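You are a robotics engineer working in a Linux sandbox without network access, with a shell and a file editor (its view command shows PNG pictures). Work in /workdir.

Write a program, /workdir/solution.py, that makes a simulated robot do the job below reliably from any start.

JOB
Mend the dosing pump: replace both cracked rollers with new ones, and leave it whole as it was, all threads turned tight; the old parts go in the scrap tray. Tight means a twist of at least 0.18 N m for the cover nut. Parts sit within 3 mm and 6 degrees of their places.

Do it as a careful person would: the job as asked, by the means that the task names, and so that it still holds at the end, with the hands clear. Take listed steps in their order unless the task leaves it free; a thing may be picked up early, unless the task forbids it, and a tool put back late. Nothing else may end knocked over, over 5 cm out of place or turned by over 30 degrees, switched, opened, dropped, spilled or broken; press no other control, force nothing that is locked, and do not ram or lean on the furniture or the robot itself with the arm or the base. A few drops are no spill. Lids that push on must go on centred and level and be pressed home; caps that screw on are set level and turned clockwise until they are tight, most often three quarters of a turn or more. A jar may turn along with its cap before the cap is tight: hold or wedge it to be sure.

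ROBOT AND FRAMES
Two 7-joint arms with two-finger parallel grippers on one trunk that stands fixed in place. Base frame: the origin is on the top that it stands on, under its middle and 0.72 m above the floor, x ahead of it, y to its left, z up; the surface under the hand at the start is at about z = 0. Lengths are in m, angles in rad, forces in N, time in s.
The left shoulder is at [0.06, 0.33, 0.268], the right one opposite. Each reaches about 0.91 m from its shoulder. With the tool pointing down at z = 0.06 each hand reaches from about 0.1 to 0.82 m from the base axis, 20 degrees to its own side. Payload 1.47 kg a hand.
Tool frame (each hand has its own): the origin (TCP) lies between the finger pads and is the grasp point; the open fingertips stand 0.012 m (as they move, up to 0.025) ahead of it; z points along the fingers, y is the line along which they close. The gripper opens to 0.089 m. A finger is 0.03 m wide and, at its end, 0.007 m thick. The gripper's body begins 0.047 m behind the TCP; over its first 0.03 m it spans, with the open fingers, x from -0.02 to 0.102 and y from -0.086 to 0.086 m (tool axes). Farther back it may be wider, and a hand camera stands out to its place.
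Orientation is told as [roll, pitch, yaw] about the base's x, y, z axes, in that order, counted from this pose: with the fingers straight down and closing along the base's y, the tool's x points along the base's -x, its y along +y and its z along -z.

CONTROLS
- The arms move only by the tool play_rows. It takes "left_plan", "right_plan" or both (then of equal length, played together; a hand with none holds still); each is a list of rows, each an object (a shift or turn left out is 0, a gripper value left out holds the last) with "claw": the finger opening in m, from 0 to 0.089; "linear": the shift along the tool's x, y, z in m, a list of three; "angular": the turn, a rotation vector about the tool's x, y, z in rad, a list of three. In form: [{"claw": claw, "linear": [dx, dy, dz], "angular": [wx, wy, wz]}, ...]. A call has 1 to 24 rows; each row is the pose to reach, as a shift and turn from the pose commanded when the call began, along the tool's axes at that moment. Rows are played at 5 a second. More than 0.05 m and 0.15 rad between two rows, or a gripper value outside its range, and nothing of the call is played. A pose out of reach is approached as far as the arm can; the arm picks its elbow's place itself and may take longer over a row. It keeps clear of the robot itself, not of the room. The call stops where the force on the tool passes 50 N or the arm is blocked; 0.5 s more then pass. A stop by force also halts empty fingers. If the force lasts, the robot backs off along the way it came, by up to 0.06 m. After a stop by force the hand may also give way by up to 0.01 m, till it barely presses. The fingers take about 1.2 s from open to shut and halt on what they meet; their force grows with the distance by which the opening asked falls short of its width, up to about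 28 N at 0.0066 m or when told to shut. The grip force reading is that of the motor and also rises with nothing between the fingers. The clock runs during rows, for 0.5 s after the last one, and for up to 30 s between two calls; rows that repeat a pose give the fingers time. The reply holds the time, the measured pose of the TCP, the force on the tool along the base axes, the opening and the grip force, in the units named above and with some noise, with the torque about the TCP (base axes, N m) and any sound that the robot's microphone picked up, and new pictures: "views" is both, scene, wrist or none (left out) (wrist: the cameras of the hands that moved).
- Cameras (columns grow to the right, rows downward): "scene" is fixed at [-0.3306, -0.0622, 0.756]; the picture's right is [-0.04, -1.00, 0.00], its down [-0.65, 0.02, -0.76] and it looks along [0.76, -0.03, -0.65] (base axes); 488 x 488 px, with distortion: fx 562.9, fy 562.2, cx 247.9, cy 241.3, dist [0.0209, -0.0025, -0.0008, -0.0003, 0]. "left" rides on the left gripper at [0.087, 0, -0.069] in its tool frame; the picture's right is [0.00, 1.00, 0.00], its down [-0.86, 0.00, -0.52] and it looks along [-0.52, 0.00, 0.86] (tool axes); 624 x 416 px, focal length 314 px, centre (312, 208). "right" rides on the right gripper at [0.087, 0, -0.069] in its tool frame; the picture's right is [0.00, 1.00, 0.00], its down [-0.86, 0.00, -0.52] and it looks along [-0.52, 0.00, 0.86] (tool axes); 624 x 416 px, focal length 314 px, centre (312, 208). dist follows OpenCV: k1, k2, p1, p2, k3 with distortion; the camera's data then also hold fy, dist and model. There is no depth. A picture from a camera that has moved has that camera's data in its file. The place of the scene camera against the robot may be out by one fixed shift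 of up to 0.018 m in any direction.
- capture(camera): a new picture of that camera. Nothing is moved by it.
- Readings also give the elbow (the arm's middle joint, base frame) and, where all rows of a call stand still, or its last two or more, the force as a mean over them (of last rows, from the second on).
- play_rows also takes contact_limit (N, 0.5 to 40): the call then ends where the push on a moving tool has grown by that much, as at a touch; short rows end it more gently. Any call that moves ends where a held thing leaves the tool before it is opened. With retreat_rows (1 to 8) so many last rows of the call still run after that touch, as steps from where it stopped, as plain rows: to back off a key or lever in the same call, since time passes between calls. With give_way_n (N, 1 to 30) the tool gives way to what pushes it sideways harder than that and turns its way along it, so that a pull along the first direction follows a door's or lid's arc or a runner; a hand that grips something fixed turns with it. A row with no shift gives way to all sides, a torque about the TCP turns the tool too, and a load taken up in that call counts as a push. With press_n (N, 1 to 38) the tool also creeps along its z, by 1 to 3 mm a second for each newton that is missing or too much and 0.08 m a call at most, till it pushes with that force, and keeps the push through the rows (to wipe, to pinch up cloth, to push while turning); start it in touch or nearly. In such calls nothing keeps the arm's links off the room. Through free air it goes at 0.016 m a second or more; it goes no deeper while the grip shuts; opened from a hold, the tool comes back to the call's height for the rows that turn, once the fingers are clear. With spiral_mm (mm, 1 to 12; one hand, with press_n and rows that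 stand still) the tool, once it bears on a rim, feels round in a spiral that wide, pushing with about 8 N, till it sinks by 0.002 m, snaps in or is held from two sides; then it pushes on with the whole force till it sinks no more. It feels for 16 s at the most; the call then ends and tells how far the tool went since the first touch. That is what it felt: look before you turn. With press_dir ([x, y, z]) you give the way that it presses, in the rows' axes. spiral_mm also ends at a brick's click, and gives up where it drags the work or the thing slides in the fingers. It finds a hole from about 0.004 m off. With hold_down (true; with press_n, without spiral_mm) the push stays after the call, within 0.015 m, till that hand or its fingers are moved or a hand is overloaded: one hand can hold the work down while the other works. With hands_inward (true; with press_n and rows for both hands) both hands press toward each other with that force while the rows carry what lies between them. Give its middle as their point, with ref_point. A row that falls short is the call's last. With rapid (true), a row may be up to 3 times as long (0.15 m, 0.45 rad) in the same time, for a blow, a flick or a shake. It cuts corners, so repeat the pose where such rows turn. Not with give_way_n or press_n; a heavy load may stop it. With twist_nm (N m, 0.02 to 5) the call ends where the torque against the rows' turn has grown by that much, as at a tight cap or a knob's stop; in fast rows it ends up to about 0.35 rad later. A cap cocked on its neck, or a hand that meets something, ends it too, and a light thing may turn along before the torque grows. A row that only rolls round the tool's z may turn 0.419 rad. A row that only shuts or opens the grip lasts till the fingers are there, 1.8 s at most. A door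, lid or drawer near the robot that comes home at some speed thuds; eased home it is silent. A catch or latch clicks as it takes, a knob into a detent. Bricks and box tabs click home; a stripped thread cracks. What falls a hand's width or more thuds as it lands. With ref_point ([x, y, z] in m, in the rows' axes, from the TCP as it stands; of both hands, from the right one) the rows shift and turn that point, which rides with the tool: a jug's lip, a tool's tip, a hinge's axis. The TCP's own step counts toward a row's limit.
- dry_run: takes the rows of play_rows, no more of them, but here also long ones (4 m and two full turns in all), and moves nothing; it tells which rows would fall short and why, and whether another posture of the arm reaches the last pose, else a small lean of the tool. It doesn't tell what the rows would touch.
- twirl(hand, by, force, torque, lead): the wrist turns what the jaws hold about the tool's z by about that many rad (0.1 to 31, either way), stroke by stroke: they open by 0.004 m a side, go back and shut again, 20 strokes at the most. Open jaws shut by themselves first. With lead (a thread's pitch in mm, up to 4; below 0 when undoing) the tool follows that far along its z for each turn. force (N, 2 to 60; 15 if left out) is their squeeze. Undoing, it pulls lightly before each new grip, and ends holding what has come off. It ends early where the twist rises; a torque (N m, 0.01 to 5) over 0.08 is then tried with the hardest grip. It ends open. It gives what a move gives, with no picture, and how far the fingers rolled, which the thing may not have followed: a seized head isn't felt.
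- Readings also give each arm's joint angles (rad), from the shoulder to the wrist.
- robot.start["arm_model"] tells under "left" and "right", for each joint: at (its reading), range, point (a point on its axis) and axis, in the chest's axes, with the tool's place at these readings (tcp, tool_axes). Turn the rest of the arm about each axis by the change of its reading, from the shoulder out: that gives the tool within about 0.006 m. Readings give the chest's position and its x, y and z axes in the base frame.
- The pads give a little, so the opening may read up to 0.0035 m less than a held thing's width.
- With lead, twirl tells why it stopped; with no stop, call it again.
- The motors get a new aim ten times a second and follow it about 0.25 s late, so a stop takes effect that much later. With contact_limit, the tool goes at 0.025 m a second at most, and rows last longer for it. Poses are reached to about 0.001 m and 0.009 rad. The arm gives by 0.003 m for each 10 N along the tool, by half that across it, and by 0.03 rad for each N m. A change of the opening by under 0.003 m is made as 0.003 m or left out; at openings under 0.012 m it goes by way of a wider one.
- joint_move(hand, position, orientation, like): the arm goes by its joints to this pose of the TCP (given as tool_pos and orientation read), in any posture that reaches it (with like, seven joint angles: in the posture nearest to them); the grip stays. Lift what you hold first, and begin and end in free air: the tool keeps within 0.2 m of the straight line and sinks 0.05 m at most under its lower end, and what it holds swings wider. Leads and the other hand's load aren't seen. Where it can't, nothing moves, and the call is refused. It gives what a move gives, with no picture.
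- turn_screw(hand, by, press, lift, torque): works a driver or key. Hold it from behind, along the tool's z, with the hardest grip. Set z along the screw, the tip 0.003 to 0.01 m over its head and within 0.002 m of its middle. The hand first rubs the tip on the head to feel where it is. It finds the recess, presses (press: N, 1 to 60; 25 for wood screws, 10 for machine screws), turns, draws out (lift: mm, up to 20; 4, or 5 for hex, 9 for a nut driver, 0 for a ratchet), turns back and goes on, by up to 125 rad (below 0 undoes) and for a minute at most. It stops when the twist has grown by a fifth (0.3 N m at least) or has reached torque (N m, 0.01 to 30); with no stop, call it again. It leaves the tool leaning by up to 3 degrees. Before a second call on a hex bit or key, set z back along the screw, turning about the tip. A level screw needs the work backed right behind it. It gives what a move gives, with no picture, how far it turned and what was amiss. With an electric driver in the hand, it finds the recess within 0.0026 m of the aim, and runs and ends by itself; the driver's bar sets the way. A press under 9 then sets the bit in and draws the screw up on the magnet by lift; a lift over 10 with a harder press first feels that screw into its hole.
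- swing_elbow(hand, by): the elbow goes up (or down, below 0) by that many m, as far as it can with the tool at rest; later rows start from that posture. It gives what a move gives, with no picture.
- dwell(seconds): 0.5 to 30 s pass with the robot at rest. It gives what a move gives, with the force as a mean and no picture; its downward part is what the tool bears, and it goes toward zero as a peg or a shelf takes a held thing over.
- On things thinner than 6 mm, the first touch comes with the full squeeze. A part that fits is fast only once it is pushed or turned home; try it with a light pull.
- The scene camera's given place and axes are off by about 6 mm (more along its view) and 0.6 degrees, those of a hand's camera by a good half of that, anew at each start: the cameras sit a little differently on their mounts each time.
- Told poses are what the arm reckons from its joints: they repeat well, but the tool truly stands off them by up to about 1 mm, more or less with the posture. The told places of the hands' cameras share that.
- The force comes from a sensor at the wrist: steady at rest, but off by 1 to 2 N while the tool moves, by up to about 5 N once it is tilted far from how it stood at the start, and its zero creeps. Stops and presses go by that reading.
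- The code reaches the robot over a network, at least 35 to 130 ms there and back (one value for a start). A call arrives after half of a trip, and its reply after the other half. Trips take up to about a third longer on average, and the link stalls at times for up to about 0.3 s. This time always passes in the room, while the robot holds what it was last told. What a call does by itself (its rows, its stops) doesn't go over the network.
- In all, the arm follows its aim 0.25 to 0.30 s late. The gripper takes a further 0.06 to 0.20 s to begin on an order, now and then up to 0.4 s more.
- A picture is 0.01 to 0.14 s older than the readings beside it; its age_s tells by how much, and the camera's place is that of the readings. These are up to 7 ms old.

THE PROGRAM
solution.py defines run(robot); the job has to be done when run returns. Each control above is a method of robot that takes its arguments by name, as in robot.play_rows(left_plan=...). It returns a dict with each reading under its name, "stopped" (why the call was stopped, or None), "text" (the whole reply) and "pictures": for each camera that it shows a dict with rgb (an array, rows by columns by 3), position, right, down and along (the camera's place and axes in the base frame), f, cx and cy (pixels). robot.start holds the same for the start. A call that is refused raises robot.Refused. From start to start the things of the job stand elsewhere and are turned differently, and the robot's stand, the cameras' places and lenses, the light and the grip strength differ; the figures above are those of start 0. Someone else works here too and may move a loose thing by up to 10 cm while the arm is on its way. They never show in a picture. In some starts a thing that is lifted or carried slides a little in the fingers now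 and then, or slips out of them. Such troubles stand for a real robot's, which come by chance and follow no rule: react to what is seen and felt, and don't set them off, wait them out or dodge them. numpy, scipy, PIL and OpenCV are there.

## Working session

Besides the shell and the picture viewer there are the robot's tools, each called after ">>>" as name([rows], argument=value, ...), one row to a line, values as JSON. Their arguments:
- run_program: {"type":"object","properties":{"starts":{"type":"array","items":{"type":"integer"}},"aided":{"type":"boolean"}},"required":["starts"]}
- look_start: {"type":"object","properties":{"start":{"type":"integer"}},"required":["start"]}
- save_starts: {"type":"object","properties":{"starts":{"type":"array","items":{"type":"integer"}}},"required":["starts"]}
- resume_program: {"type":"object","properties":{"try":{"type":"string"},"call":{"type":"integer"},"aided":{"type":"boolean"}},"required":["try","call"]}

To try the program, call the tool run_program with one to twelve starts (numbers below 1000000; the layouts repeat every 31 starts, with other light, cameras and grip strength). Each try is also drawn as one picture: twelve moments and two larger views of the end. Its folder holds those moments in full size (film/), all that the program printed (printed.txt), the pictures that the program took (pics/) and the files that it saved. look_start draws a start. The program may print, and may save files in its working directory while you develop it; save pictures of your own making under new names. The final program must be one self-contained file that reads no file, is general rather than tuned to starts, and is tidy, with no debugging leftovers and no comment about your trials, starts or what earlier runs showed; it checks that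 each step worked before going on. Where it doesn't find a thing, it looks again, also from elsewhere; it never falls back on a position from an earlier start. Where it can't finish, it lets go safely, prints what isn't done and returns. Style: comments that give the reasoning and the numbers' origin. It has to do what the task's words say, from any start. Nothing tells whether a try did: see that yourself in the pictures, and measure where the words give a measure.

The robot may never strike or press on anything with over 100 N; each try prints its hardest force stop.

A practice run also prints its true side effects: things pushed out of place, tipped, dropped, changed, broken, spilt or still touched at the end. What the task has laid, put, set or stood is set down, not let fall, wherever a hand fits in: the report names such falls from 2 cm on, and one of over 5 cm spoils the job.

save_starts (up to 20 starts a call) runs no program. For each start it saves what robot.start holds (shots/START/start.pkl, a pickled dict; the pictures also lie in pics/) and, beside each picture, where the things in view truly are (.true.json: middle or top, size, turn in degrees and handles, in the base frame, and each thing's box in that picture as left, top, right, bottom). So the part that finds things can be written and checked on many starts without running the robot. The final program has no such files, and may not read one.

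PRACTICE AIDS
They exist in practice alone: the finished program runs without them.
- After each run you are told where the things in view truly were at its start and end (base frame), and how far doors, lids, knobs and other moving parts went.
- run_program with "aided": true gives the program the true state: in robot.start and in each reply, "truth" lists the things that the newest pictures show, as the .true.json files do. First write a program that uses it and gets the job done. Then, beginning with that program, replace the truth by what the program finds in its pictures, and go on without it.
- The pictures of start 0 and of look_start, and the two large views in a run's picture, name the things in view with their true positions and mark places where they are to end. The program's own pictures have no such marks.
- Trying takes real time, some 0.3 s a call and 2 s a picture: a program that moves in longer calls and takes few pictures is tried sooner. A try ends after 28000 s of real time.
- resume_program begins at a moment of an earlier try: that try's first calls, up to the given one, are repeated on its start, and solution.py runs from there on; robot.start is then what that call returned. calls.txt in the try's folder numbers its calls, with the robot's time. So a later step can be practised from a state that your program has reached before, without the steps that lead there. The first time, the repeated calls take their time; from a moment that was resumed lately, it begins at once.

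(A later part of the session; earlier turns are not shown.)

```bash
cd /workdir; cat lg.sh; ./lg.sh 050_start349 | tail -120
```

```text
#!/bin/bash
grep -v "pic {" runs/$1/log.txt | awk '/ dry /{n++; if(n>2) next} !/ dry /{n=0} 1' | cut -c1-200
[241 442s]   recognise -> (True, [188.9, -20.4, 16.0], 'err [-1.1, 0.6, -0.0] tilt 0 dyaw 0')
[243 445s]   lower -> (-0.8, 'F', [-0.2, -0.1, 0.1])
[244 445s]   seen shows [-0.2, 0.0, 0.0] 0.96 err [-1.1, 0.6, -0.0] tilt 0 dyaw 0
[245 446s]   close_on -> ([-0.0, -0.0, 13.3], 'err [-1.1, 0.6, -0.0] tilt 0 dyaw 0', 0.0177)
[246 448s] put_in rotor cap
[248 450s]    play_rows {} stopped in row 10 (left hand): the held thing left the tool; the commanded pose is now the measured one ['heard: thud'] p [254.2, -123.1, 179.5] F [-0.2, 0.3, 0.2] w 0.0
[248 450s]  FAIL put_in the rotor cap slipped out of the fingers
Trying again: the rotor cap slipped out of the fingers
[248 450s] search rotor cap
[251 456s]   approach -> ([344.0, -123.0, 300.0], 0, 0.45, 0.0, 'room', [40.0, 40.0, 40.0], 'q', [0.5, 0.5, 0.6, 1.2, 0.1, 1.7, -2.1])
[252 456s]   suspects -> [([223.0, -0.0, 8.0], (1.68)), ([224.0, -2.0, 8.0], (1.67))]
[252 456s]   ranked 70 of 108 0.4 s
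[254 461s]   approach -> ([235.0, -0.0, 101.0], 0, 0, 0.0, 'room', [24.0, 40.0, 40.0], 'q', [0.4, -0.1, 0.7, 2.6, 0.1, 0.7, -2.2])
[255 461s]   ranked 30 of 44 0.2 s
[257 465s]   approach -> ([225.0, 11.0, 101.0], 80, 0, 0.0, 'room', [26.0, 40.0, 40.0], 'q', [0.2, -0.2, 0.9, 2.6, 0.3, 0.7, -0.9])
[258 465s]   ranked 21 of 28 0.1 s
[259 466s]    swing_elbow [0.25, -0.229, 0.859, 2.606, 0.269, 0.707, -0.86]
[259 466s]    swing_elbow {'hand': 'left', 'by': 0.15} None ['left hand out of reach, approached as far as the arm can: row 1'] p [225.4, 11.4, 101.5] F [-0.2, 0.0, 0.2] w 0.04
[261 470s]   approach -> ([212.0, 4.0, 101.0], 160, 0, 0.0, 'room', [40.0, 40.0, 40.0], 'q', [0.0, -0.3, 1.1, 2.6, 0.4, 0.7, 0.5])
[262 470s]   examine -> (3, [226.0, -4.0, 10.0], 'tilt', 178, 'merit', (1.73), 'err [-0.8, 0.2, -6.1] tilt 180 dyaw 37')
[262 470s]   search -> ('astray', [226.2, -3.8, 9.9])
[262 470s] gather rotor cap
[262 470s]   ranked 429 of 542 3.1 s
[264 476s]    swing_elbow [0.175, -0.26, 0.984, 2.601, 0.328, 0.714, 0.545]
[264 476s]    swing_elbow {'hand': 'left', 'by': 0.15} None ['left hand out of reach, approached as far as the arm can: row 1'] p [211.4, 3.3, 101.2] F [-0.1, 0.4, 0.2] w 0.036
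[267 483s]   approach -> ([225.0, -4.0, 34.0], -25, (-0.35), (0.04), 'room', [19.0, 40.0, 39.0], 'q', [0.4, -0.2, 0.8, 2.8, -0.4, 0.3, -1.9])
[268 486s]   lower -> (-0.4, 'F', [-0.3, 0.3, 0.2])
[269 487s]   close_on -> ([9.5, 0.0, 28.7], 'err [-0.7, 0.4, -12.6] tilt 180 dyaw 37', 0.0171)
[271 491s] lay_aside rotor cap
[271 491s]   free_spots -> [([205.0, -20.0], 0), ([135.0, -150.0], 0), ([385.0, -130.0], 0)]
[271 491s]   ranked 34 of 360 2.6 s
[272 495s]    swing_elbow [0.36, -0.195, 0.841, 2.765, -0.421, 0.311, -1.972]
[272 495s]    swing_elbow {'hand': 'left', 'by': 0.15} None ['left hand out of reach, approached as far as the arm can: row 1'] p [224.5, -4.2, 79.0] F [-0.4, 0.7, 0.0] w 0.0171
[273 495s]   dry 15 : row 10, 11, 12, 13, 14, 15 (row 10: the arm would meet the robot's body; short by 0.015 m and 0.367 rad; another posture of the arm reaches the last pose)
[274 495s]   dry 15 : row 11, 12, 13, 14, 15 (row 11: the arm would meet the robot's body; short by 0.017 m and 0.401 rad; another posture of the arm reaches the last pose)
[277 503s]   approach -> ([196.0, 2.0, 29.0], 140, 1.0, 0.5, 'room', [5.0, 40.0, 40.0], 'q', [0.6, 0.0, 0.4, 3.1, 2.9, 1.0, -2.8])
[278 504s]    play_rows {'contact_limit': 3} stopped in row 5 (left hand): the force on the tool changed by as much as w [] p [191.6, 15.7, 30.8] F [-0.7, 1.1, 2.0] w 0.0171
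[279 506s]    play_rows {'contact_limit': 5} stopped in row 2 (left hand): the force on the tool changed by as much as w [] p [191.6, 16.0, 30.8] F [-0.6, 1.1, 1.9] w 0.0171
[279 506s]   lower -> (21.9, 'F', [-0.6, 1.1, 1.9])
[281 508s]    play_rows {} None ["left hand out of reach, approached as far as the arm can: row 3 (row 3: the arm would meet the robot's body; short by 0.011 m and 0.0 rad)"] p [186.0, 34.8, 41.9] F [
[281 508s]  FAIL lay_aside the left arm cannot get to [0.18  0.054 0.052]
[281 508s] fetch rotor cap
[282 508s]   dry 6 : row 1, 2, 3, 4, 5, 6 (row 1: the arm would meet the robot's body; short by 0.039 m and 0.0 rad; another posture of the arm reaches the last pose)
[283 509s]    play_rows {'contact_limit': 15} None ["left hand out of reach, approached as far as the arm can: row 1 (row 1: the arm would meet the robot's body; short by 0.033 m and 0.0 rad)"] p [186
[284 509s]   dry 21 : row 1, 2, 3, 4, 5, 6, 7, 8, 9, 10, 11, 12 (row 1: the arm would meet the robot's body; short by 0.082 m and 0.0 rad; another posture of the arm reaches the last p
[285 509s]   dry 23 : row 1, 2, 3, 4, 5, 6, 7, 8, 9, 10 (row 1: the arm would meet the robot's body; short by 0.073 m and 0.0 rad; another posture of the arm reaches the last pose)
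[321 520s]    swing_elbow [0.628, -0.04, 0.428, 3.112, 2.908, 1.014, -2.812]
[321 520s]    swing_elbow {'hand': 'left', 'by': 0.15} None ['left hand out of reach, approached as far as the arm can: row 1'] p [186.2, 34.8, 41.8] F [-0.3, 0.1, 0.2] w 0.0304
[321 520s] park
[322 522s]    play_rows {} None ['left hand out of reach, approached as far as the arm can: row 9 (row 9: joint 5, 6 at its end (1 is at the shoulder); short by 0.006 m and 0.017 rad)'] p [186.3, 36.2
[323 522s] REFUSED joint_move it found no way there; nothing moved
[324 523s]    play_rows {} None ['left hand out of reach, approached as far as the arm can: row 1 (row 1: joint 5, 6 at its end (1 is at the shoulder); short by 0.007 m and 0.017 rad)'] p [186.4, 36.3
[325 523s] REFUSED joint_move it found no way there; nothing moved
[326 524s]    play_rows {} None ['left hand out of reach, approached as far as the arm can: row 1 (row 1: joint 5, 6 at its end (1 is at the shoulder); short by 0.007 m and 0.017 rad)'] p [186.4, 36.3
[327 524s] REFUSED joint_move it found no way there; nothing moved
[328 525s]    play_rows {} None ['left hand out of reach, approached as far as the arm can: row 1 (row 1: joint 5, 6 at its end (1 is at the shoulder); short by 0.007 m and 0.017 rad)'] p [186.4, 36.3
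The left arm could not be put quite out of the way.
[328 525s]   park -> ('left', [186.4, 36.3, 423.1], [2.988, -0.084, -1.719, 1.454, 3.058, -1.653, -2.592])
[329 529s]    joint_move [-0.749, -0.271, -0.026, 1.738, -0.009, 1.677, 0.012]
[329 529s] pick_up rotor cap
[329 529s]   ranked 139 of 468 1.2 s
[331 532s]   dry 24 t: row 13, 14, 15, 16, 17, 18, 19, 20, 21, 22, 23, 24 (row 13: the arm would meet the other arm; short by 0.016 m and 0.052 rad; another posture of the arm reaches 
[332 532s]   dry 24 t: row 13, 14, 15, 16, 17, 18, 19, 20, 21, 22, 23, 24 (row 13: the arm would meet the other arm; short by 0.019 m and 0.052 rad; another posture of the arm reaches 
[364 541s]    play_rows {} stopped in row 23 (right hand): the force on the tool passed its limit at 50 N (the readings are from after the stop); the commanded pose is now the measured one [] p [182.5
[364 541s]  FAIL pick_up the right arm was stopped on its way
[366 541s]   dry 9 t: row 3, 4, 5, 6, 7, 8, 9 (row 3: the arm would meet the other arm; short by 0.016 m and 0.087 rad; no clear posture reaches the last pose from here; it does with 
[367 541s]   dry 14 t: row 5, 6, 7, 8, 9, 10, 11, 12, 13, 14 (row 5: the arm would meet the other arm; short by 0.003 m and 0.052 rad; no clear posture reaches the last pose from here;
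[371 545s]    swing_elbow [1.117, -1.009, 0.126, 2.772, -0.047, 0.864, 0.356]
[371 545s] park
[372 546s]    play_rows {} None ['right hand out of reach, approached as far as the arm can: row 2 (row 2: the arm would meet the other arm; short by 0.009 m and 0.035 rad)'] p [182.9, -35.7, 356.7] F
[373 547s]    play_rows {} None ['right hand out of reach, approached as far as the arm can: row 1 (row 1: the arm would meet the other arm; short by 0.024 m and 0.105 rad)'] p [182.7, -36.0, 356.5] F
[374 548s]    play_rows {} None ['right hand out of reach, approached as far as the arm can: row 1 (row 1: the arm would meet the other arm; short by 0.025 m and 0.105 rad)'] p [182.7, -36.0, 356.5] F
[375 548s]    play_rows {} None ['right hand out of reach, approached as far as the arm can: row 1 (row 1: the arm would meet the other arm; short by 0.025 m and 0.105 rad)'] p [182.7, -36.0, 356.5] F
The right arm could not be put quite out of the way.
[375 548s]   park -> ('right', [182.7, -36.0, 356.5], [1.107, -0.796, 0.086, 2.416, -0.01, 1.223, 0.307])
[376 548s] REFUSED joint_move it found no way there; nothing moved
[376 548s]  FAIL fetch the right arm was stopped on its way
Trying again: the right arm was stopped on its way
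[376 548s] pick_up rotor cap
[376 548s]   ranked 139 of 468 1.1 s
[378 551s] REFUSED joint_move it found no way there; nothing moved
[380 551s]   dry 9 : row 3, 4, 5, 6, 7, 8, 9 (row 3: the arm would meet the other arm; short by 0.04 m and 0.122 rad; no clear posture reaches the last pose from here; it does with th
[381 551s]   dry 12 : row 3, 4, 5, 6, 7, 8, 9, 10, 11, 12 (row 3: the arm would meet the other arm; short by 0.009 m and 0.122 rad; no clear posture reaches the last pose from here; it
[399 551s] REFUSED joint_move it found no way there; nothing moved
[400 551s]   dry 14 : row 3, 4, 5, 6, 7, 8, 9, 10, 11, 12, 13, 14 (row 3: the arm would meet the other arm; short by 0.016 m and 0.227 rad; another posture of the arm reaches the last 
[401 551s]   dry 15 : row 3, 4, 5, 6, 7, 8, 9, 10, 11, 12, 13, 14, 15 (row 3: the arm would meet the other arm; short by 0.012 m and 0.192 rad; another posture of the arm reaches the l
[423 559s]    play_rows {} stopped in row 14 (right hand): the arm was blocked (hand on the other arm); the commanded pose is now the measured one [] p [192.4, 10.4, 276.3] F [-1.2, -0.2, -1.5] w 0.03
[423 559s]  FAIL pick_up the left arm was stopped on its way
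Trying again: the left arm was stopped on its way
[423 559s] pick_up rotor cap
[423 559s]   ranked 139 of 468 1.2 s
[425 559s]   dry 8 : row 4, 5, 6, 7, 8 (row 4: the arm would meet the other arm; short by 0.021 m and 0.14 rad; another posture of the arm reaches the last pose)
[426 559s]   dry 12 : row 4, 5, 6, 7, 8, 9, 10, 11, 12 (row 4: the arm would meet the other arm; short by 0.006 m and 0.122 rad; another posture of the arm reaches the last pose)
[430 567s]    joint_move [-0.464, -0.925, 0.794, 1.763, 0.681, 2.025, -0.749]
[431 567s]   dry 12 : row 3, 4, 5, 6, 7, 8, 9, 10, 11, 12 (row 3: the arm would meet the other arm; short by 0.015 m and 0.14 rad; another posture of the arm reaches the last pose)
[432 567s]   dry 13 : row 4, 5, 6, 7, 8, 9, 10, 11, 12, 13 (row 4: the arm would meet the other arm; short by 0.009 m and 0.157 rad; another posture of the arm reaches the last pose)
[454 574s]    play_rows {} stopped in row 17 (right hand): the arm was blocked (hand on the other arm); the commanded pose is now the measured one [] p [195.1, -1.8, 149.1] F [1.2, 3.4, -1.2] w 0.0365
[454 574s]  FAIL pick_up the left arm was stopped on its way
Trying again: the left arm was stopped on its way
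[454 574s] pick_up rotor cap
[454 574s]   ranked 139 of 468 1.3 s
[455 576s]    swing_elbow [0.929, -0.546, 0.463, 2.986, 0.56, 0.143, -0.185]
[455 576s]    swing_elbow {'hand': 'left', 'by': 0.15} None ['left hand out of reach, approached as far as the arm can: row 1'] p [192.4, -5.9, 152.2] F [-0.3, 0.3, 0.4] w 0.0365
[456 576s]   dry 9 : row 8, 9 (row 8: the arm would meet the other arm; short by 0.013 m and 0.0 rad; no clear posture reaches the last pose from here; it does with the tool turned by
[457 576s]   dry 10 : row 9, 10 (row 9: the arm would meet the other arm; short by 0.013 m and 0.0 rad; no clear posture reaches the last pose from here; it does with the tool turned b
LEANT 476 the left wrist leant on something, up to 42 N
[476 581s]    play_rows {} stopped in row 11 (right hand): the arm was blocked (hand on the other arm); the commanded pose is now the measured one [] p [209.4, -7.7, 150.0] F [0.5, 1.6, 0.0] w 0.0365
[476 581s]  FAIL pick_up the left arm was stopped on its way
Stopped: the left arm was stopped on its way
Not done: fit rotor cap, fit cover, fit nut, fit nut
[476 581s] leave
[477 582s]    swing_elbow [0.679, -0.267, 0.478, 2.531, 0.148, 0.841, 0.572]
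LEANT 477 the left wrist leant on something, up to 12 N
[477 582s]    swing_elbow {'hand': 'left', 'by': 0.15} None ['left hand out of reach, approached as far as the arm can: row 1'] p [208.9, -7.9, 150.3] F [-0.4, 0.3, 0.2] w 0.0365
[478 582s]   dry 8 : row 1, 2, 3, 4, 5, 6, 7, 8 (row 1: the arm would meet the other arm; short by 0.048 m and 0.0 rad; no clear posture reaches the last pose from here; it does with 
[479 582s]   dry 10 : row 1, 2, 3, 4, 5, 6, 7, 8, 9, 10 (row 1: the arm would meet the other arm; short by 0.048 m and 0.0 rad; another posture of the arm reaches the last pose)
LEANT 487 the left wrist leant on something, up to 12 N
[487 584s]    play_rows {} stopped in row 6 (right hand): the force on the tool passed its limit at 50 N (the readings are from after the stop) (hand on the other arm); the commanded pose is now the m
[487 584s]  FAIL leave the left arm was stopped on its way
The hand could not be taken clear: the left arm was stopped on its way
```

View /workdir/runs/050_start349/film.png

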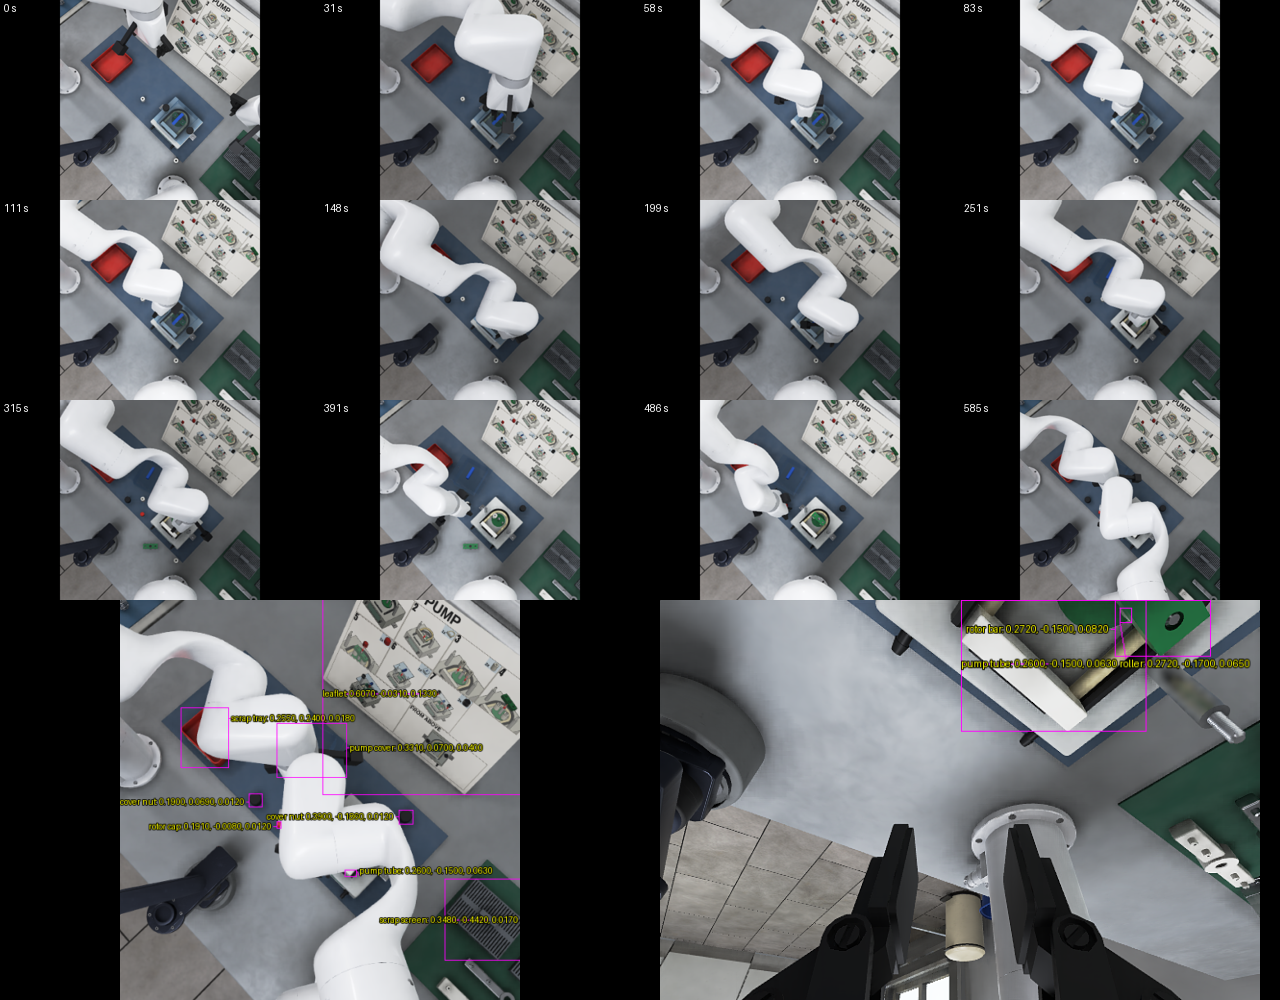

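```bash
cd /workdir; sed -n 1,420p dev/flow.py
```

```text
# ---------------------------------------------------------------- the hand among the things

HOVER = 0.045  # from this far short of a grip the camera sees the part clear of the fingers
LEAD = 0.001  # the pitch of the studs' thread
THREAD = 0.006  # how far a nut screws down from where it first sits on its stud
HUB = np.array([0.27, 0.0, 0.3])  # in front of the trunk either hand has room to turn


def heading(axes):
    return np.arctan2(axes[1, 0], axes[0, 0])


class Part:
    """A thing of the job. `seat` is its place in the pump.

    `where` is "pump", "bench" (standing on it), "astray" (known to lie anyhow else), "lost", "hand" or "tray".
    """

    def __init__(self, name, kind, top, yaw, where, seat=None, rise=0.0):
        self.name, self.kind, self.top, self.yaw, self.where = name, kind, np.array(top, float), yaw, where
        self.seat, self.seat_yaw = seat, yaw
        self.rise = rise  # how far it must rise from its seat to be 8 mm clear of its pin, shaft or stud
        # Of the last grip: the opening, its top's place and its axes in the tool frame, the hand's lean (pitch, roll)
        # that has it most nearly upright, its heading less the hand's at that lean, whether the grip suits the pump,
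        # and whether the part lay overturned before.
        self.width, self.offset, self.held_axes = kind.width, np.zeros(3), UPRIGHT
        self.lean, self.turn, self.true_grip, self.overturned = (0.0, 0.0), 0.0, False, False
        self.floor = None  # the height that it stands on, known while it is where the hand put it
        self.spot = None  # the room kept for it on the bench
        self.lie, self.in_vain = None, []  # how a search last found it, and where the fingers then did not
        self.defeats = 0  # how often a hand has found no room for a grip on it since it was last held
        self.missed = False  # whether a look from over the grip has failed to show it since it was last moved

    def stand(self, top, yaw):
        if not self.kind.round:  # its ends look alike; it has turned the lesser way
            self.yaw += wrap(2 * (yaw - self.yaw)) / 2
        self.top, self.where = top, "bench"

    @property
    def place(self):
        return self.lie.middle if self.where == "astray" else self.top

    def lose(self):
        """Neither camera nor fingers have found it where it was thought to be."""
        if self.where == "astray":
            self.in_vain.append(self.lie.middle)
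        self.where, self.missed = "lost", True

    def note_grip(self, pose, width):
        kind, axes = self.kind, turned(self.yaw)
        if self.where == "astray":  # of two like ends the top is the one that the hand can better turn upward
            lies = (self.lie, self.lie.upside_down())[:len(kind.ways_up)]
            lie = min(lies, key=lambda lie: best_lean(pose.axes.T @ lie.axes[:, 2])[1])
            self.top, axes = lie.points(np.zeros(3), kind), lie.axes
        self.width, self.offset, self.held_axes = width, pose.axes.T @ (self.top - pose.place), pose.axes.T @ axes
        self.offset[1] = self.held_axes[1, 2] * kind.height / 2  # the jaws centre it
        self.lean = (0.0, 0.0) if kind is OLD_ROLLER else best_lean(self.held_axes[:, 2])[0]  # scrap need not stand
        self.turn = heading(Pose(None, 0.0, *self.lean).axes @ self.held_axes)
        self.true_grip = self.where != "astray" and np.hypot(*self.lean) < 0.1
        self.where, self.in_vain, self.defeats, self.overturned = "hand", [], 0, axes[2, 2] < np.cos(0.5)

    def held_points(self):
        return self.offset + self.kind.skin @ self.held_axes.T

    def solids(self):
        kind = self.kind
        if self.where in ("hand", "lost"):
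            return []
        if self.where == "astray":
            points = self.lie.points(kind.skin, kind)
            centre, size, angle = cv2.minAreaRect((points[:, :2] * 1000).astype(np.float32))
            return [Solid(at(np.array(centre) / 1000, points[:, 2].max()), np.radians(angle), np.array(size) / 2000)]
        if kind is TRAY:  # four walls, 3 mm thick
            axes, (a, b) = turned(self.yaw), kind.half
            return [Solid(self.top + axes @ [x, y, 0], self.yaw, half) for s in (-1, 1)
                    for x, y, half in ((s * (a - 0.002), 0, (0.002, b)), (0, s * (b - 0.002), (a, 0.002)))]
        solids = [Solid(self.top, self.yaw, kind.half, kind.radius if kind.round else 0)]
        return solids + ([Solid(self.top - [0, 0, kind.height], self.yaw, kind.base)] if kind.base else [])


# The leans (pitch, roll) at which neither camera nor palm touches the bench before the fingers do.
LEANS = [(pitch / 20, roll / 20) for pitch in range(-13, 21) for roll in range(-10, 11)]
UP_AT_LEAN = np.array([Pose(None, 0.0, *lean).axes[2] for lean in LEANS])


def best_lean(up):
    """The lean that has this direction of the tool frame most nearly upward, and the angle that is left."""
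    best = np.argmax(UP_AT_LEAN @ up)
    return LEANS[best], np.arccos(min(UP_AT_LEAN[best] @ up, 1))


def grip_pose(kind, top, yaw, pitch=0.0, shift=0.0):
    """The pose that grips a standing part `shift` off the fingers' middle; None if under 5 mm of it is held.

    The fingertips go to their usual depth, or less deep if a leaning finger's corner would touch the bench.
    """
    depth = min(TIP - kind.hold, kind.tall - 0.015 * abs(np.sin(pitch)) - 0.0015)
    if depth - shift * np.tan(pitch) < 0.005:
        return None
    return Pose(top + at(shift * unit(yaw), -depth), yaw, pitch).backed(TIP)


def any_grips(kind, lie):
    """Grips on a part that lies anyhow, as (width, [(pose, cost), ...]). The cheapest let a lean of the hand stand it up."""
    floor = lie.floor(kind)
    turns = [(spin, 0) for spin in range(0, 360, 15 if kind.round else 90)]
    # The cover's plate lets the fingers come from straight above only, and 13 mm down its handle.
    turns, tips = (turns, [0]) if kind.base else (turns + [(0, 90), (0, -90)], range(0, 360, 10))
    depths, grips = (0.008, 0.005, 0.002, -0.002)[bool(kind.base):], {}
    for (spin, sideways), tip in product(turns, tips):
        tool = Rot.from_euler("yxz", [tip, sideways, spin], degrees=True).as_matrix() @ UPRIGHT  # in the part's frame
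        lean = Pose.of(None, lie.axes @ tool)
        width = round(np.ptp(kind.shape @ tool[:, 1]), 3)
        if not (-0.65 <= lean.pitch <= 1.0 and abs(lean.roll) <= 0.5 and width < 0.065):
            continue
        release, left = min((best_lean(way * tool[2]) for way in kind.ways_up), key=lambda found: found[1])
        up, hand = Pose(None, 0.0, *release).axes[2], hand_points(width + 0.018)
        body = (kind.skin + [0, 0, kind.height / 2]) @ tool
        for shift, depth in product((0, -0.007, 0.007), depths):
            middle = np.array([shift, 0, TIP - depth])  # the part's, in the tool frame
            pose, bite = lean.moved_to(lie.middle - lean.axes @ middle), depth + abs(tool[2, 2]) * kind.height / 2
            if bite > 0.004 and (pose.place[2] + hand @ lean.axes[2]).min() > floor + 0.0012:
                # Let go up to 0.25 rad off the upright, or a few mm high, it still comes to stand.
                fall = max(((middle + body) @ up).min() - (hand @ up).min(), 0)
                cost = 0.06 * max(left - 0.25, 0) + 0.5 * fall + 0.3 * (abs(shift) + abs(width - kind.width))
                grips.setdefault(width, []).append((pose, cost - 2 * min(bite, 0.01)))
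    return sorted(grips.items(), key=lambda item: min(cost for _, cost in item[1]))


class Hand:
    """The working hand with its camera, and what it knows of the things round it."""

    def __init__(self, robot):
        self.robot, self.arm, self.other = robot, Arm(robot, "left"), Arm(robot, "right")
        self.pump = self.map = self.held = self.came_from = None
        self.parts, self.felt = [], []  # the latter: solids for what the hand has met unforeseen
        self.feet = [Foot(self.arm.shoulder), Foot(self.other.shoulder)]
        self.trunk = self.feet + [Solid((0, 0, 0.6), 0, (0.05, 0.05), 0.05)]  # the latter is the mast between them

    def look(self):
        arm, pose = self.arm, self.arm.pose
        picture = self.robot.capture(camera=arm.side)["pictures"][arm.side]
        if arm.gains is None:
            arm.gains = white_balance(picture)
        return View(picture, arm.gains, arm.mount, [pose.place + body @ pose.axes.T for body in finger_bodies(arm.width)])

    def solids(self, skip=None):
        pump = self.pump
        pieces = Pump.PIECES if pump else []
        fixed = [Solid(pump.point(side, v, top), pump.yaw, half) for u, v, *half, top in pieces for side in {u, -u}]
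        fixed += [foot.flange for foot in self.feet]
        return fixed + self.felt + [solid for part in self.parts if part is not skip for solid in part.solids()]

    def outside(self, opening):
        """Points on the hand and on its load, in the tool frame."""
        return np.vstack([hand_points(opening)] + ([self.held.held_points()] if self.held else []))

    def room(self, poses, outside, skip=None):
        """For each pose: how far, up to 4 cm, these points of the tool stay from known things, unknown things and the trunk."""
        points = np.array([pose.place + outside @ pose.axes.T for pose in poses])
        lowest = points[..., 2].min(0)
        return [np.min([thing.distance(points[:, lowest < thing.height + 0.04]).min(1, initial=0.04) for thing in things]
                       + [np.full(len(poses), 0.04)], axis=0)
                for things in (self.solids(skip), [self.map] if self.map else [], self.trunk)]

    def ease(self, poses):
        """For each pose: whether the arm may get there (a dry run has the last word), and how easily."""
        arm = self.arm
        wrists = np.abs([arm.wrist_for(pose) for pose in poses])
        stretch = np.array([np.linalg.norm(arm.within_reach(pose).place - pose.place) for pose in poses])
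        # The robot keeps the flange 0.12 m from the other shoulder's axis; nearer than 0.2 m to its own, it lays the elbow down.
        flanges = np.array([pose.backed(0.12).place[:2] for pose in poses])
        own, foreign = (np.linalg.norm(flanges - shoulder, axis=1) for shoulder in (arm.shoulder, self.other.shoulder))
        # Wrist and camera stand out 0.11 m from the fingers' line.
        wall = self.pump.from_wall(np.array([[pose.place, pose.backed(0.25).place] for pose in poses])).min(1)
        leans = np.array([np.hypot(pose.pitch, pose.roll) for pose in poses])
        return ((wall > 0.11) & (stretch < 0.012) & (own > 0.16) & (foreign > 0.1),
                0.4 * np.minimum(own, 0.23) + 1.5 * np.minimum(own, 0.205) + 0.4 * np.minimum(foreign, 0.14)
                - stretch - 0.02 * leans
                - 0.0005 * wrists - 0.03 * np.maximum(wrists - 2.4, 0))

    def map_slack(self, part):
        """The map errs on the safe side by 2 cm, and by more where a part is seen to lie in what it takes for a thing."""
        return 0.02 - (min(self.map.distance(at(part.place, 0)), 0) if part and part is not self.held else 0)

    def ranked(self, choices, opening, part=None, least=0.0015):
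        """Of (pose, cost) pairs at a part the poses that touch nothing: first the roomy, upright and easy to reach."""
        choices = [(pose, cost) for pose, cost in choices if pose]
        if not choices:
            return []
        poses, costs = zip(*choices)
        (known, unknown, trunk), (possible, score) = self.room(poses, self.outside(opening), part), self.ease(poses)
        score += (np.minimum(known, 0.015) + 0.5 * np.minimum(unknown, 0.035) + 0.3 * np.minimum(trunk, 0.02)
                  + np.minimum(trunk, 0.003))
        possible &= (known > least) & (unknown > -self.map_slack(part)) & (trunk > -0.008)
        return [poses[k] for k in np.argsort(np.array(costs) - score) if possible[k]]

    def margins(self, part, poses, width, opening):
        """For grips on a part that lies anyhow: the least of the room round the hand, the play and the pads' overlap."""
        kind, lie, hand = part.kind, part.lie, hand_points(opening)
        spine = lie.middle + np.linspace(-1, 1, 13)[:, None] * (lie.axes @ kind.spine)
        local = np.array([(spine - pose.place) @ pose.axes for pose in poses])
        overlap = np.minimum(TIP - local[..., 2], 0.015 - np.abs(local[..., 0])).max(1)
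        play = (opening - width) / 2 - np.abs(local[..., 1].mean(1))
        over_floor = np.array([pose.place[2] + (hand @ pose.axes[2]).min() for pose in poses]) - lie.floor(kind)
        known, unknown, trunk = self.room(poses, hand, part)
        least = np.min([overlap, play, known, unknown + self.map_slack(part), over_floor + 0.001, trunk], axis=0)
        return np.where(self.ease(poses)[0], least, -1)

    def tight_grips(self, part, poses, width, opening, least):
        """Grips with at least that margin, the roomiest first, made from these by small changes that gain room."""
        lie, dice = part.lie, np.random.default_rng(0)

        def changed(pose, size):
            spin, tip, *shift = size * dice.normal(0, [0.2 * part.kind.round, 0.2, 0.005, 0.003, 0.005])
            turn = (Rot.from_rotvec(spin * lie.axes[:, 2]) * Rot.from_rotvec(tip * pose.axes[:, 1])).as_matrix()
            return Pose.of(lie.middle + turn @ (pose.place - lie.middle + pose.axes @ shift), turn @ pose.axes)

        poses = [changed(poses[k], 0.5) for k in dice.integers(len(poses), size=800)]
        margins = self.margins(part, poses, width, opening)
        for size, kept in zip(np.geomspace(0.8, 0.1, 18), np.geomspace(100, 15, 18).astype(int)):
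            broods = [[poses[k]] + [changed(poses[k], size) for _ in range(300 // kept)] for k in np.argsort(-margins)[:kept]]
            margins = self.margins(part, sum(broods, []), width, opening).reshape(kept, -1)
            poses, margins = [brood[k] for brood, k in zip(broods, margins.argmax(1))], margins.max(1)
        return [poses[k] for k in np.argsort(-margins) if margins[k] > least]

    def level_leg(self, start, end, least, outside):
        """The stops of a level way between two poses, at the lowest height from `least` up that leaves 2 cm of room."""
        arm = self.arm
        for height in least + np.arange(0, 0.4, 0.015):
            first, last = (arm.within_reach(pose.at_height(height)) for pose in (start, end))
            poses = arm.path([first, last], 0.015, 0.15)[len(arm.path([first], 0.015, 0.15)) - 1:]
            if np.min(self.room(poses, outside)[:2]) > 0.02:
                return [first, first, last, last]  # the arm lags and would cut a corner, so each is given twice
        return None

    def routes(self, goal):
        """Ways to a pose as lists of stops: up, across and down."""
        arm, here = self.arm, self.arm.aimed
        outside = self.outside(arm.width)[::3]
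        wrists = (np.clip(arm.wrist, -WRIST_END, WRIST_END), arm.wrist_for(goal))
        # A way round leads farther from the trunk, where the hand has room to turn; out of a corner it leads back as it came.
        middle = (here.place + goal.place) / 2
        detours = [[], [arm.with_wrist(middle + [0.07, 0, 0], np.mean(wrists))], [here.moved_to(HUB), goal.moved_to(HUB)]]
        detours += [[self.came_from]] if self.came_from else []
        detours += [[arm.with_wrist(place, wrist) for wrist in wrists] for place in (HUB, middle + [0.14, 0, 0])]
        for detour in detours:
            if self.pump and any(self.pump.from_wall(pose.place) < 0.15 for pose in detour):
                continue
            ends, least = [here] + detour + [goal], [here.place[2]] + [0.06] * len(detour) + [goal.place[2]]
            legs = [self.level_leg(ends[k], ends[k + 1], max(least[k:k + 2]), outside) for k in range(len(ends) - 1)]
            if all(legs):
                yield sum(legs, []) + [goal]

    def ways(self, poses, back):
        """(pose, stops) for the ways to `back` short of these poses that pass a dry run."""
        poses = sorted(poses, key=self.arm.setbacks)
        sample = poses[:15] + poses[15::1 + len(poses) // 40]  # the best are much alike
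        # A pose that the first way does not end at is most likely out of reach; only the best get a second chance.
        for chosen, patient, trials in ((sample, False, 80), (poses[:3], True, 18)):
            for pose in chosen:
                for stops in self.routes(pose.backed(back)) if trials > 0 else []:
                    trials -= 1
                    all_the_way, gets_there = self.arm.trial(stops + [pose])
                    if all_the_way:
                        yield pose, stops
                    if all_the_way or not (gets_there or patient):
                        break

    def find_way(self, poses, back):
        for pose, stops in self.ways(poses, back):
            with suppress(NoWay):  # if the dry run has passed by a hair, the next pose gets its ways from here
                if self.go(stops):
                    raise Failure("the %s arm was stopped on its way" % self.arm.side)
                if np.linalg.norm(stops[-4].place - stops[-3].place) > 0.05:
                    self.came_from = stops[-4]
                return pose
        raise NoWay("the %s arm has no way there" % self.arm.side)

    def approach(self, poses, back, opening=None):
        """Goes to `back` short of the first of these poses that the arm can get to, and returns that pose."""
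        arm = self.arm
        if not poses:
            raise NoWay("there is no room for the %s hand" % arm.side)
        if opening and abs(opening - arm.width) > 0.002:  # a dry run reckons with the opening as it is
            arm.grip(opening)
        arm.mend_posture()
        if arm.flipped or abs(arm.joints[2]) > 1.2:  # it has had no room to right itself; the elbow would sweep the bench
            with suppress(NoWay):
                self.go_to_hub()
        try:
            return self.find_way(poses, back)
        except NoWay:
            if abs(arm.joints[2]) < 0.4 and self.can_rise():
                raise
        self.go_to_hub()
        return self.find_way(poses, back)

    def can_rise(self):
        here = self.arm.aimed
        return self.arm.trial([self.arm.within_reach(here.at_height(max(here.place[2], HUB[2])))])[0]

    def go_to_hub(self):
        """Takes the hand into the open, where the elbow has room to rise. From under a shoulder it backs out as it came."""
        arm = self.arm
        if not self.can_rise():
            with suppress(NoWay):
                self.back_off(0.1, contact_limit=15)
        try:
            self.find_way([arm.with_wrist(HUB, wrist) for wrist in (0, 1.5, -1.5)] + [arm.aimed.at_height(HUB[2])], 0)
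        finally:
            arm.mend_posture(0)

    def withdraw(self):
        """Takes the hand up, clear of the work."""
        arm = self.arm
        self.approach([arm.within_reach(arm.aimed.at_height(max(arm.aim[2], HUB[2]))), arm.with_wrist(HUB, 0)], 0)

    def go(self, stops, **options):
        stopped = self.arm.follow(stops, **options)
        self.check_load()
        return stopped

    def check_load(self):
        """The jaws are told to shut, so they close in when the part is gone."""
        part = self.held
        if part and self.arm.width < part.width - 0.005:
            self.held, part.where, part.missed = None, "lost", False
            part.top, part.yaw = at(self.arm.aim, part.kind.tall), self.arm.pose.yaw + part.turn
            raise Failure("the %s slipped out of the fingers" % part.name)

    def lower(self, pose, force, slack=0.004):
        """Goes to the pose until something is touched; returns how far short of it the hand is."""
        for limit in (force, force + 2):  # the reading swings by 2 N in motion, so an early stop is tried once more
            stopped = self.go([pose], step=0.005, contact_limit=limit)
            short = (pose.place - self.arm.pose.place) @ pose.axes[:, 2]
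            if not stopped or short < slack:
                break
        return short

    def back_off(self, distance, **options):
        return self.go([self.arm.aimed.backed(distance)], **options)

    def lower_round(self, part, pose, force=4):
        """Takes the open fingers down on both sides of a part."""
        if self.lower(pose, force) > 0.004:
            self.back_off(HOVER, step=0.015)
            if part.where != "pump":
                part.lose()
            raise Failure("something is in the way of the fingers at the " + part.name)

    def close_on(self, part, width=None):
        width = width or part.kind.width
        closed = self.arm.grip(0)
        if abs(closed - width) > 0.0035:  # the pads give by that much
            self.arm.grip(max(closed, width) + 0.012)
            self.back_off(HOVER, step=0.015)
            part.lose()
            raise Failure("the fingers closed to %.1f mm, which is not the %s" % (closed * 1000, part.name))
        part.note_grip(self.arm.pose, width)
        self.held = part

    def let_go(self, where):
        part, pose = self.held, self.arm.pose
        self.held, part.where, part.missed = None, where, False
        part.top, part.yaw = pose.place + pose.axes @ part.offset, pose.yaw + part.turn
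        self.arm.grip(part.width + 0.013)
        self.back_off(HOVER, step=0.015)

    def park(self, arm):
        """Takes a hand far from the line of the mat, but neither it nor its elbow toward the wall."""
        pump = self.pump
        lane = np.array([pump.point(u, 0, 0)[:2] for u in np.arange(-0.4, 0.11, 0.05)])

        def cost(place):
            elbow = place - 0.42 * unit(arm.bearing(place))  # at this height it stands that far back from the hand
            too_near = (0.13 - pump.from_wall(place), min(0.1, pump.from_wall(arm.shoulder)) - pump.from_wall(elbow))
            return 9 * np.maximum(too_near, 0).sum() - np.linalg.norm(lane - place, axis=1).min()

        places = sorted((arm.shoulder + reach * unit(angle)
                         for reach, angle in product((0.26, 0.32, 0.38), np.radians(range(-45, 46, 10)))), key=cost)
        # The right shoulder bulges toward the work unless it is flipped; that swing needs room behind.
        flip = arm.side == "right" and pump.local(arm.shoulder)[1] < 0.1
        for place in places[:4]:
            try:
                arm.mend_posture()
                arm.follow([arm.within_reach(Pose(at(arm.aim, 0.43), arm.aimed.yaw)),
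                            arm.with_wrist(at(place, 0.43), np.clip(arm.wrist, -2.2, 2.2))], step=0.045)
                if flip:
                    arm.repose(at(place, 0.43), flipped=True)
                if not flip or arm.flipped:
                    return
            except (Failure, self.robot.Refused):
                continue
        print("The %s arm could not be put quite out of the way." % arm.side)

    def change_hands(self):
        with suppress(NoWay):
            self.go_to_hub()
        self.park(self.arm)
        self.arm, self.other, self.came_from = self.other, self.arm, None
        self.arm.mend_posture()


# ---------------------------------------------------------------- getting to know the bench

class Surveyor(Hand):
    """Finds the things of the job, and finds them again."""

    def __init__(self, robot):
        super().__init__(robot)
        self.tray = None
        self.views = []
        self.main_arm = self.arm

    def look_down_on(self, place, height=0.36):
        """A picture from nearly straight over a place, or from as near to that as trunk and reach let the hand come."""
        arm, pump = self.arm, self.pump
```

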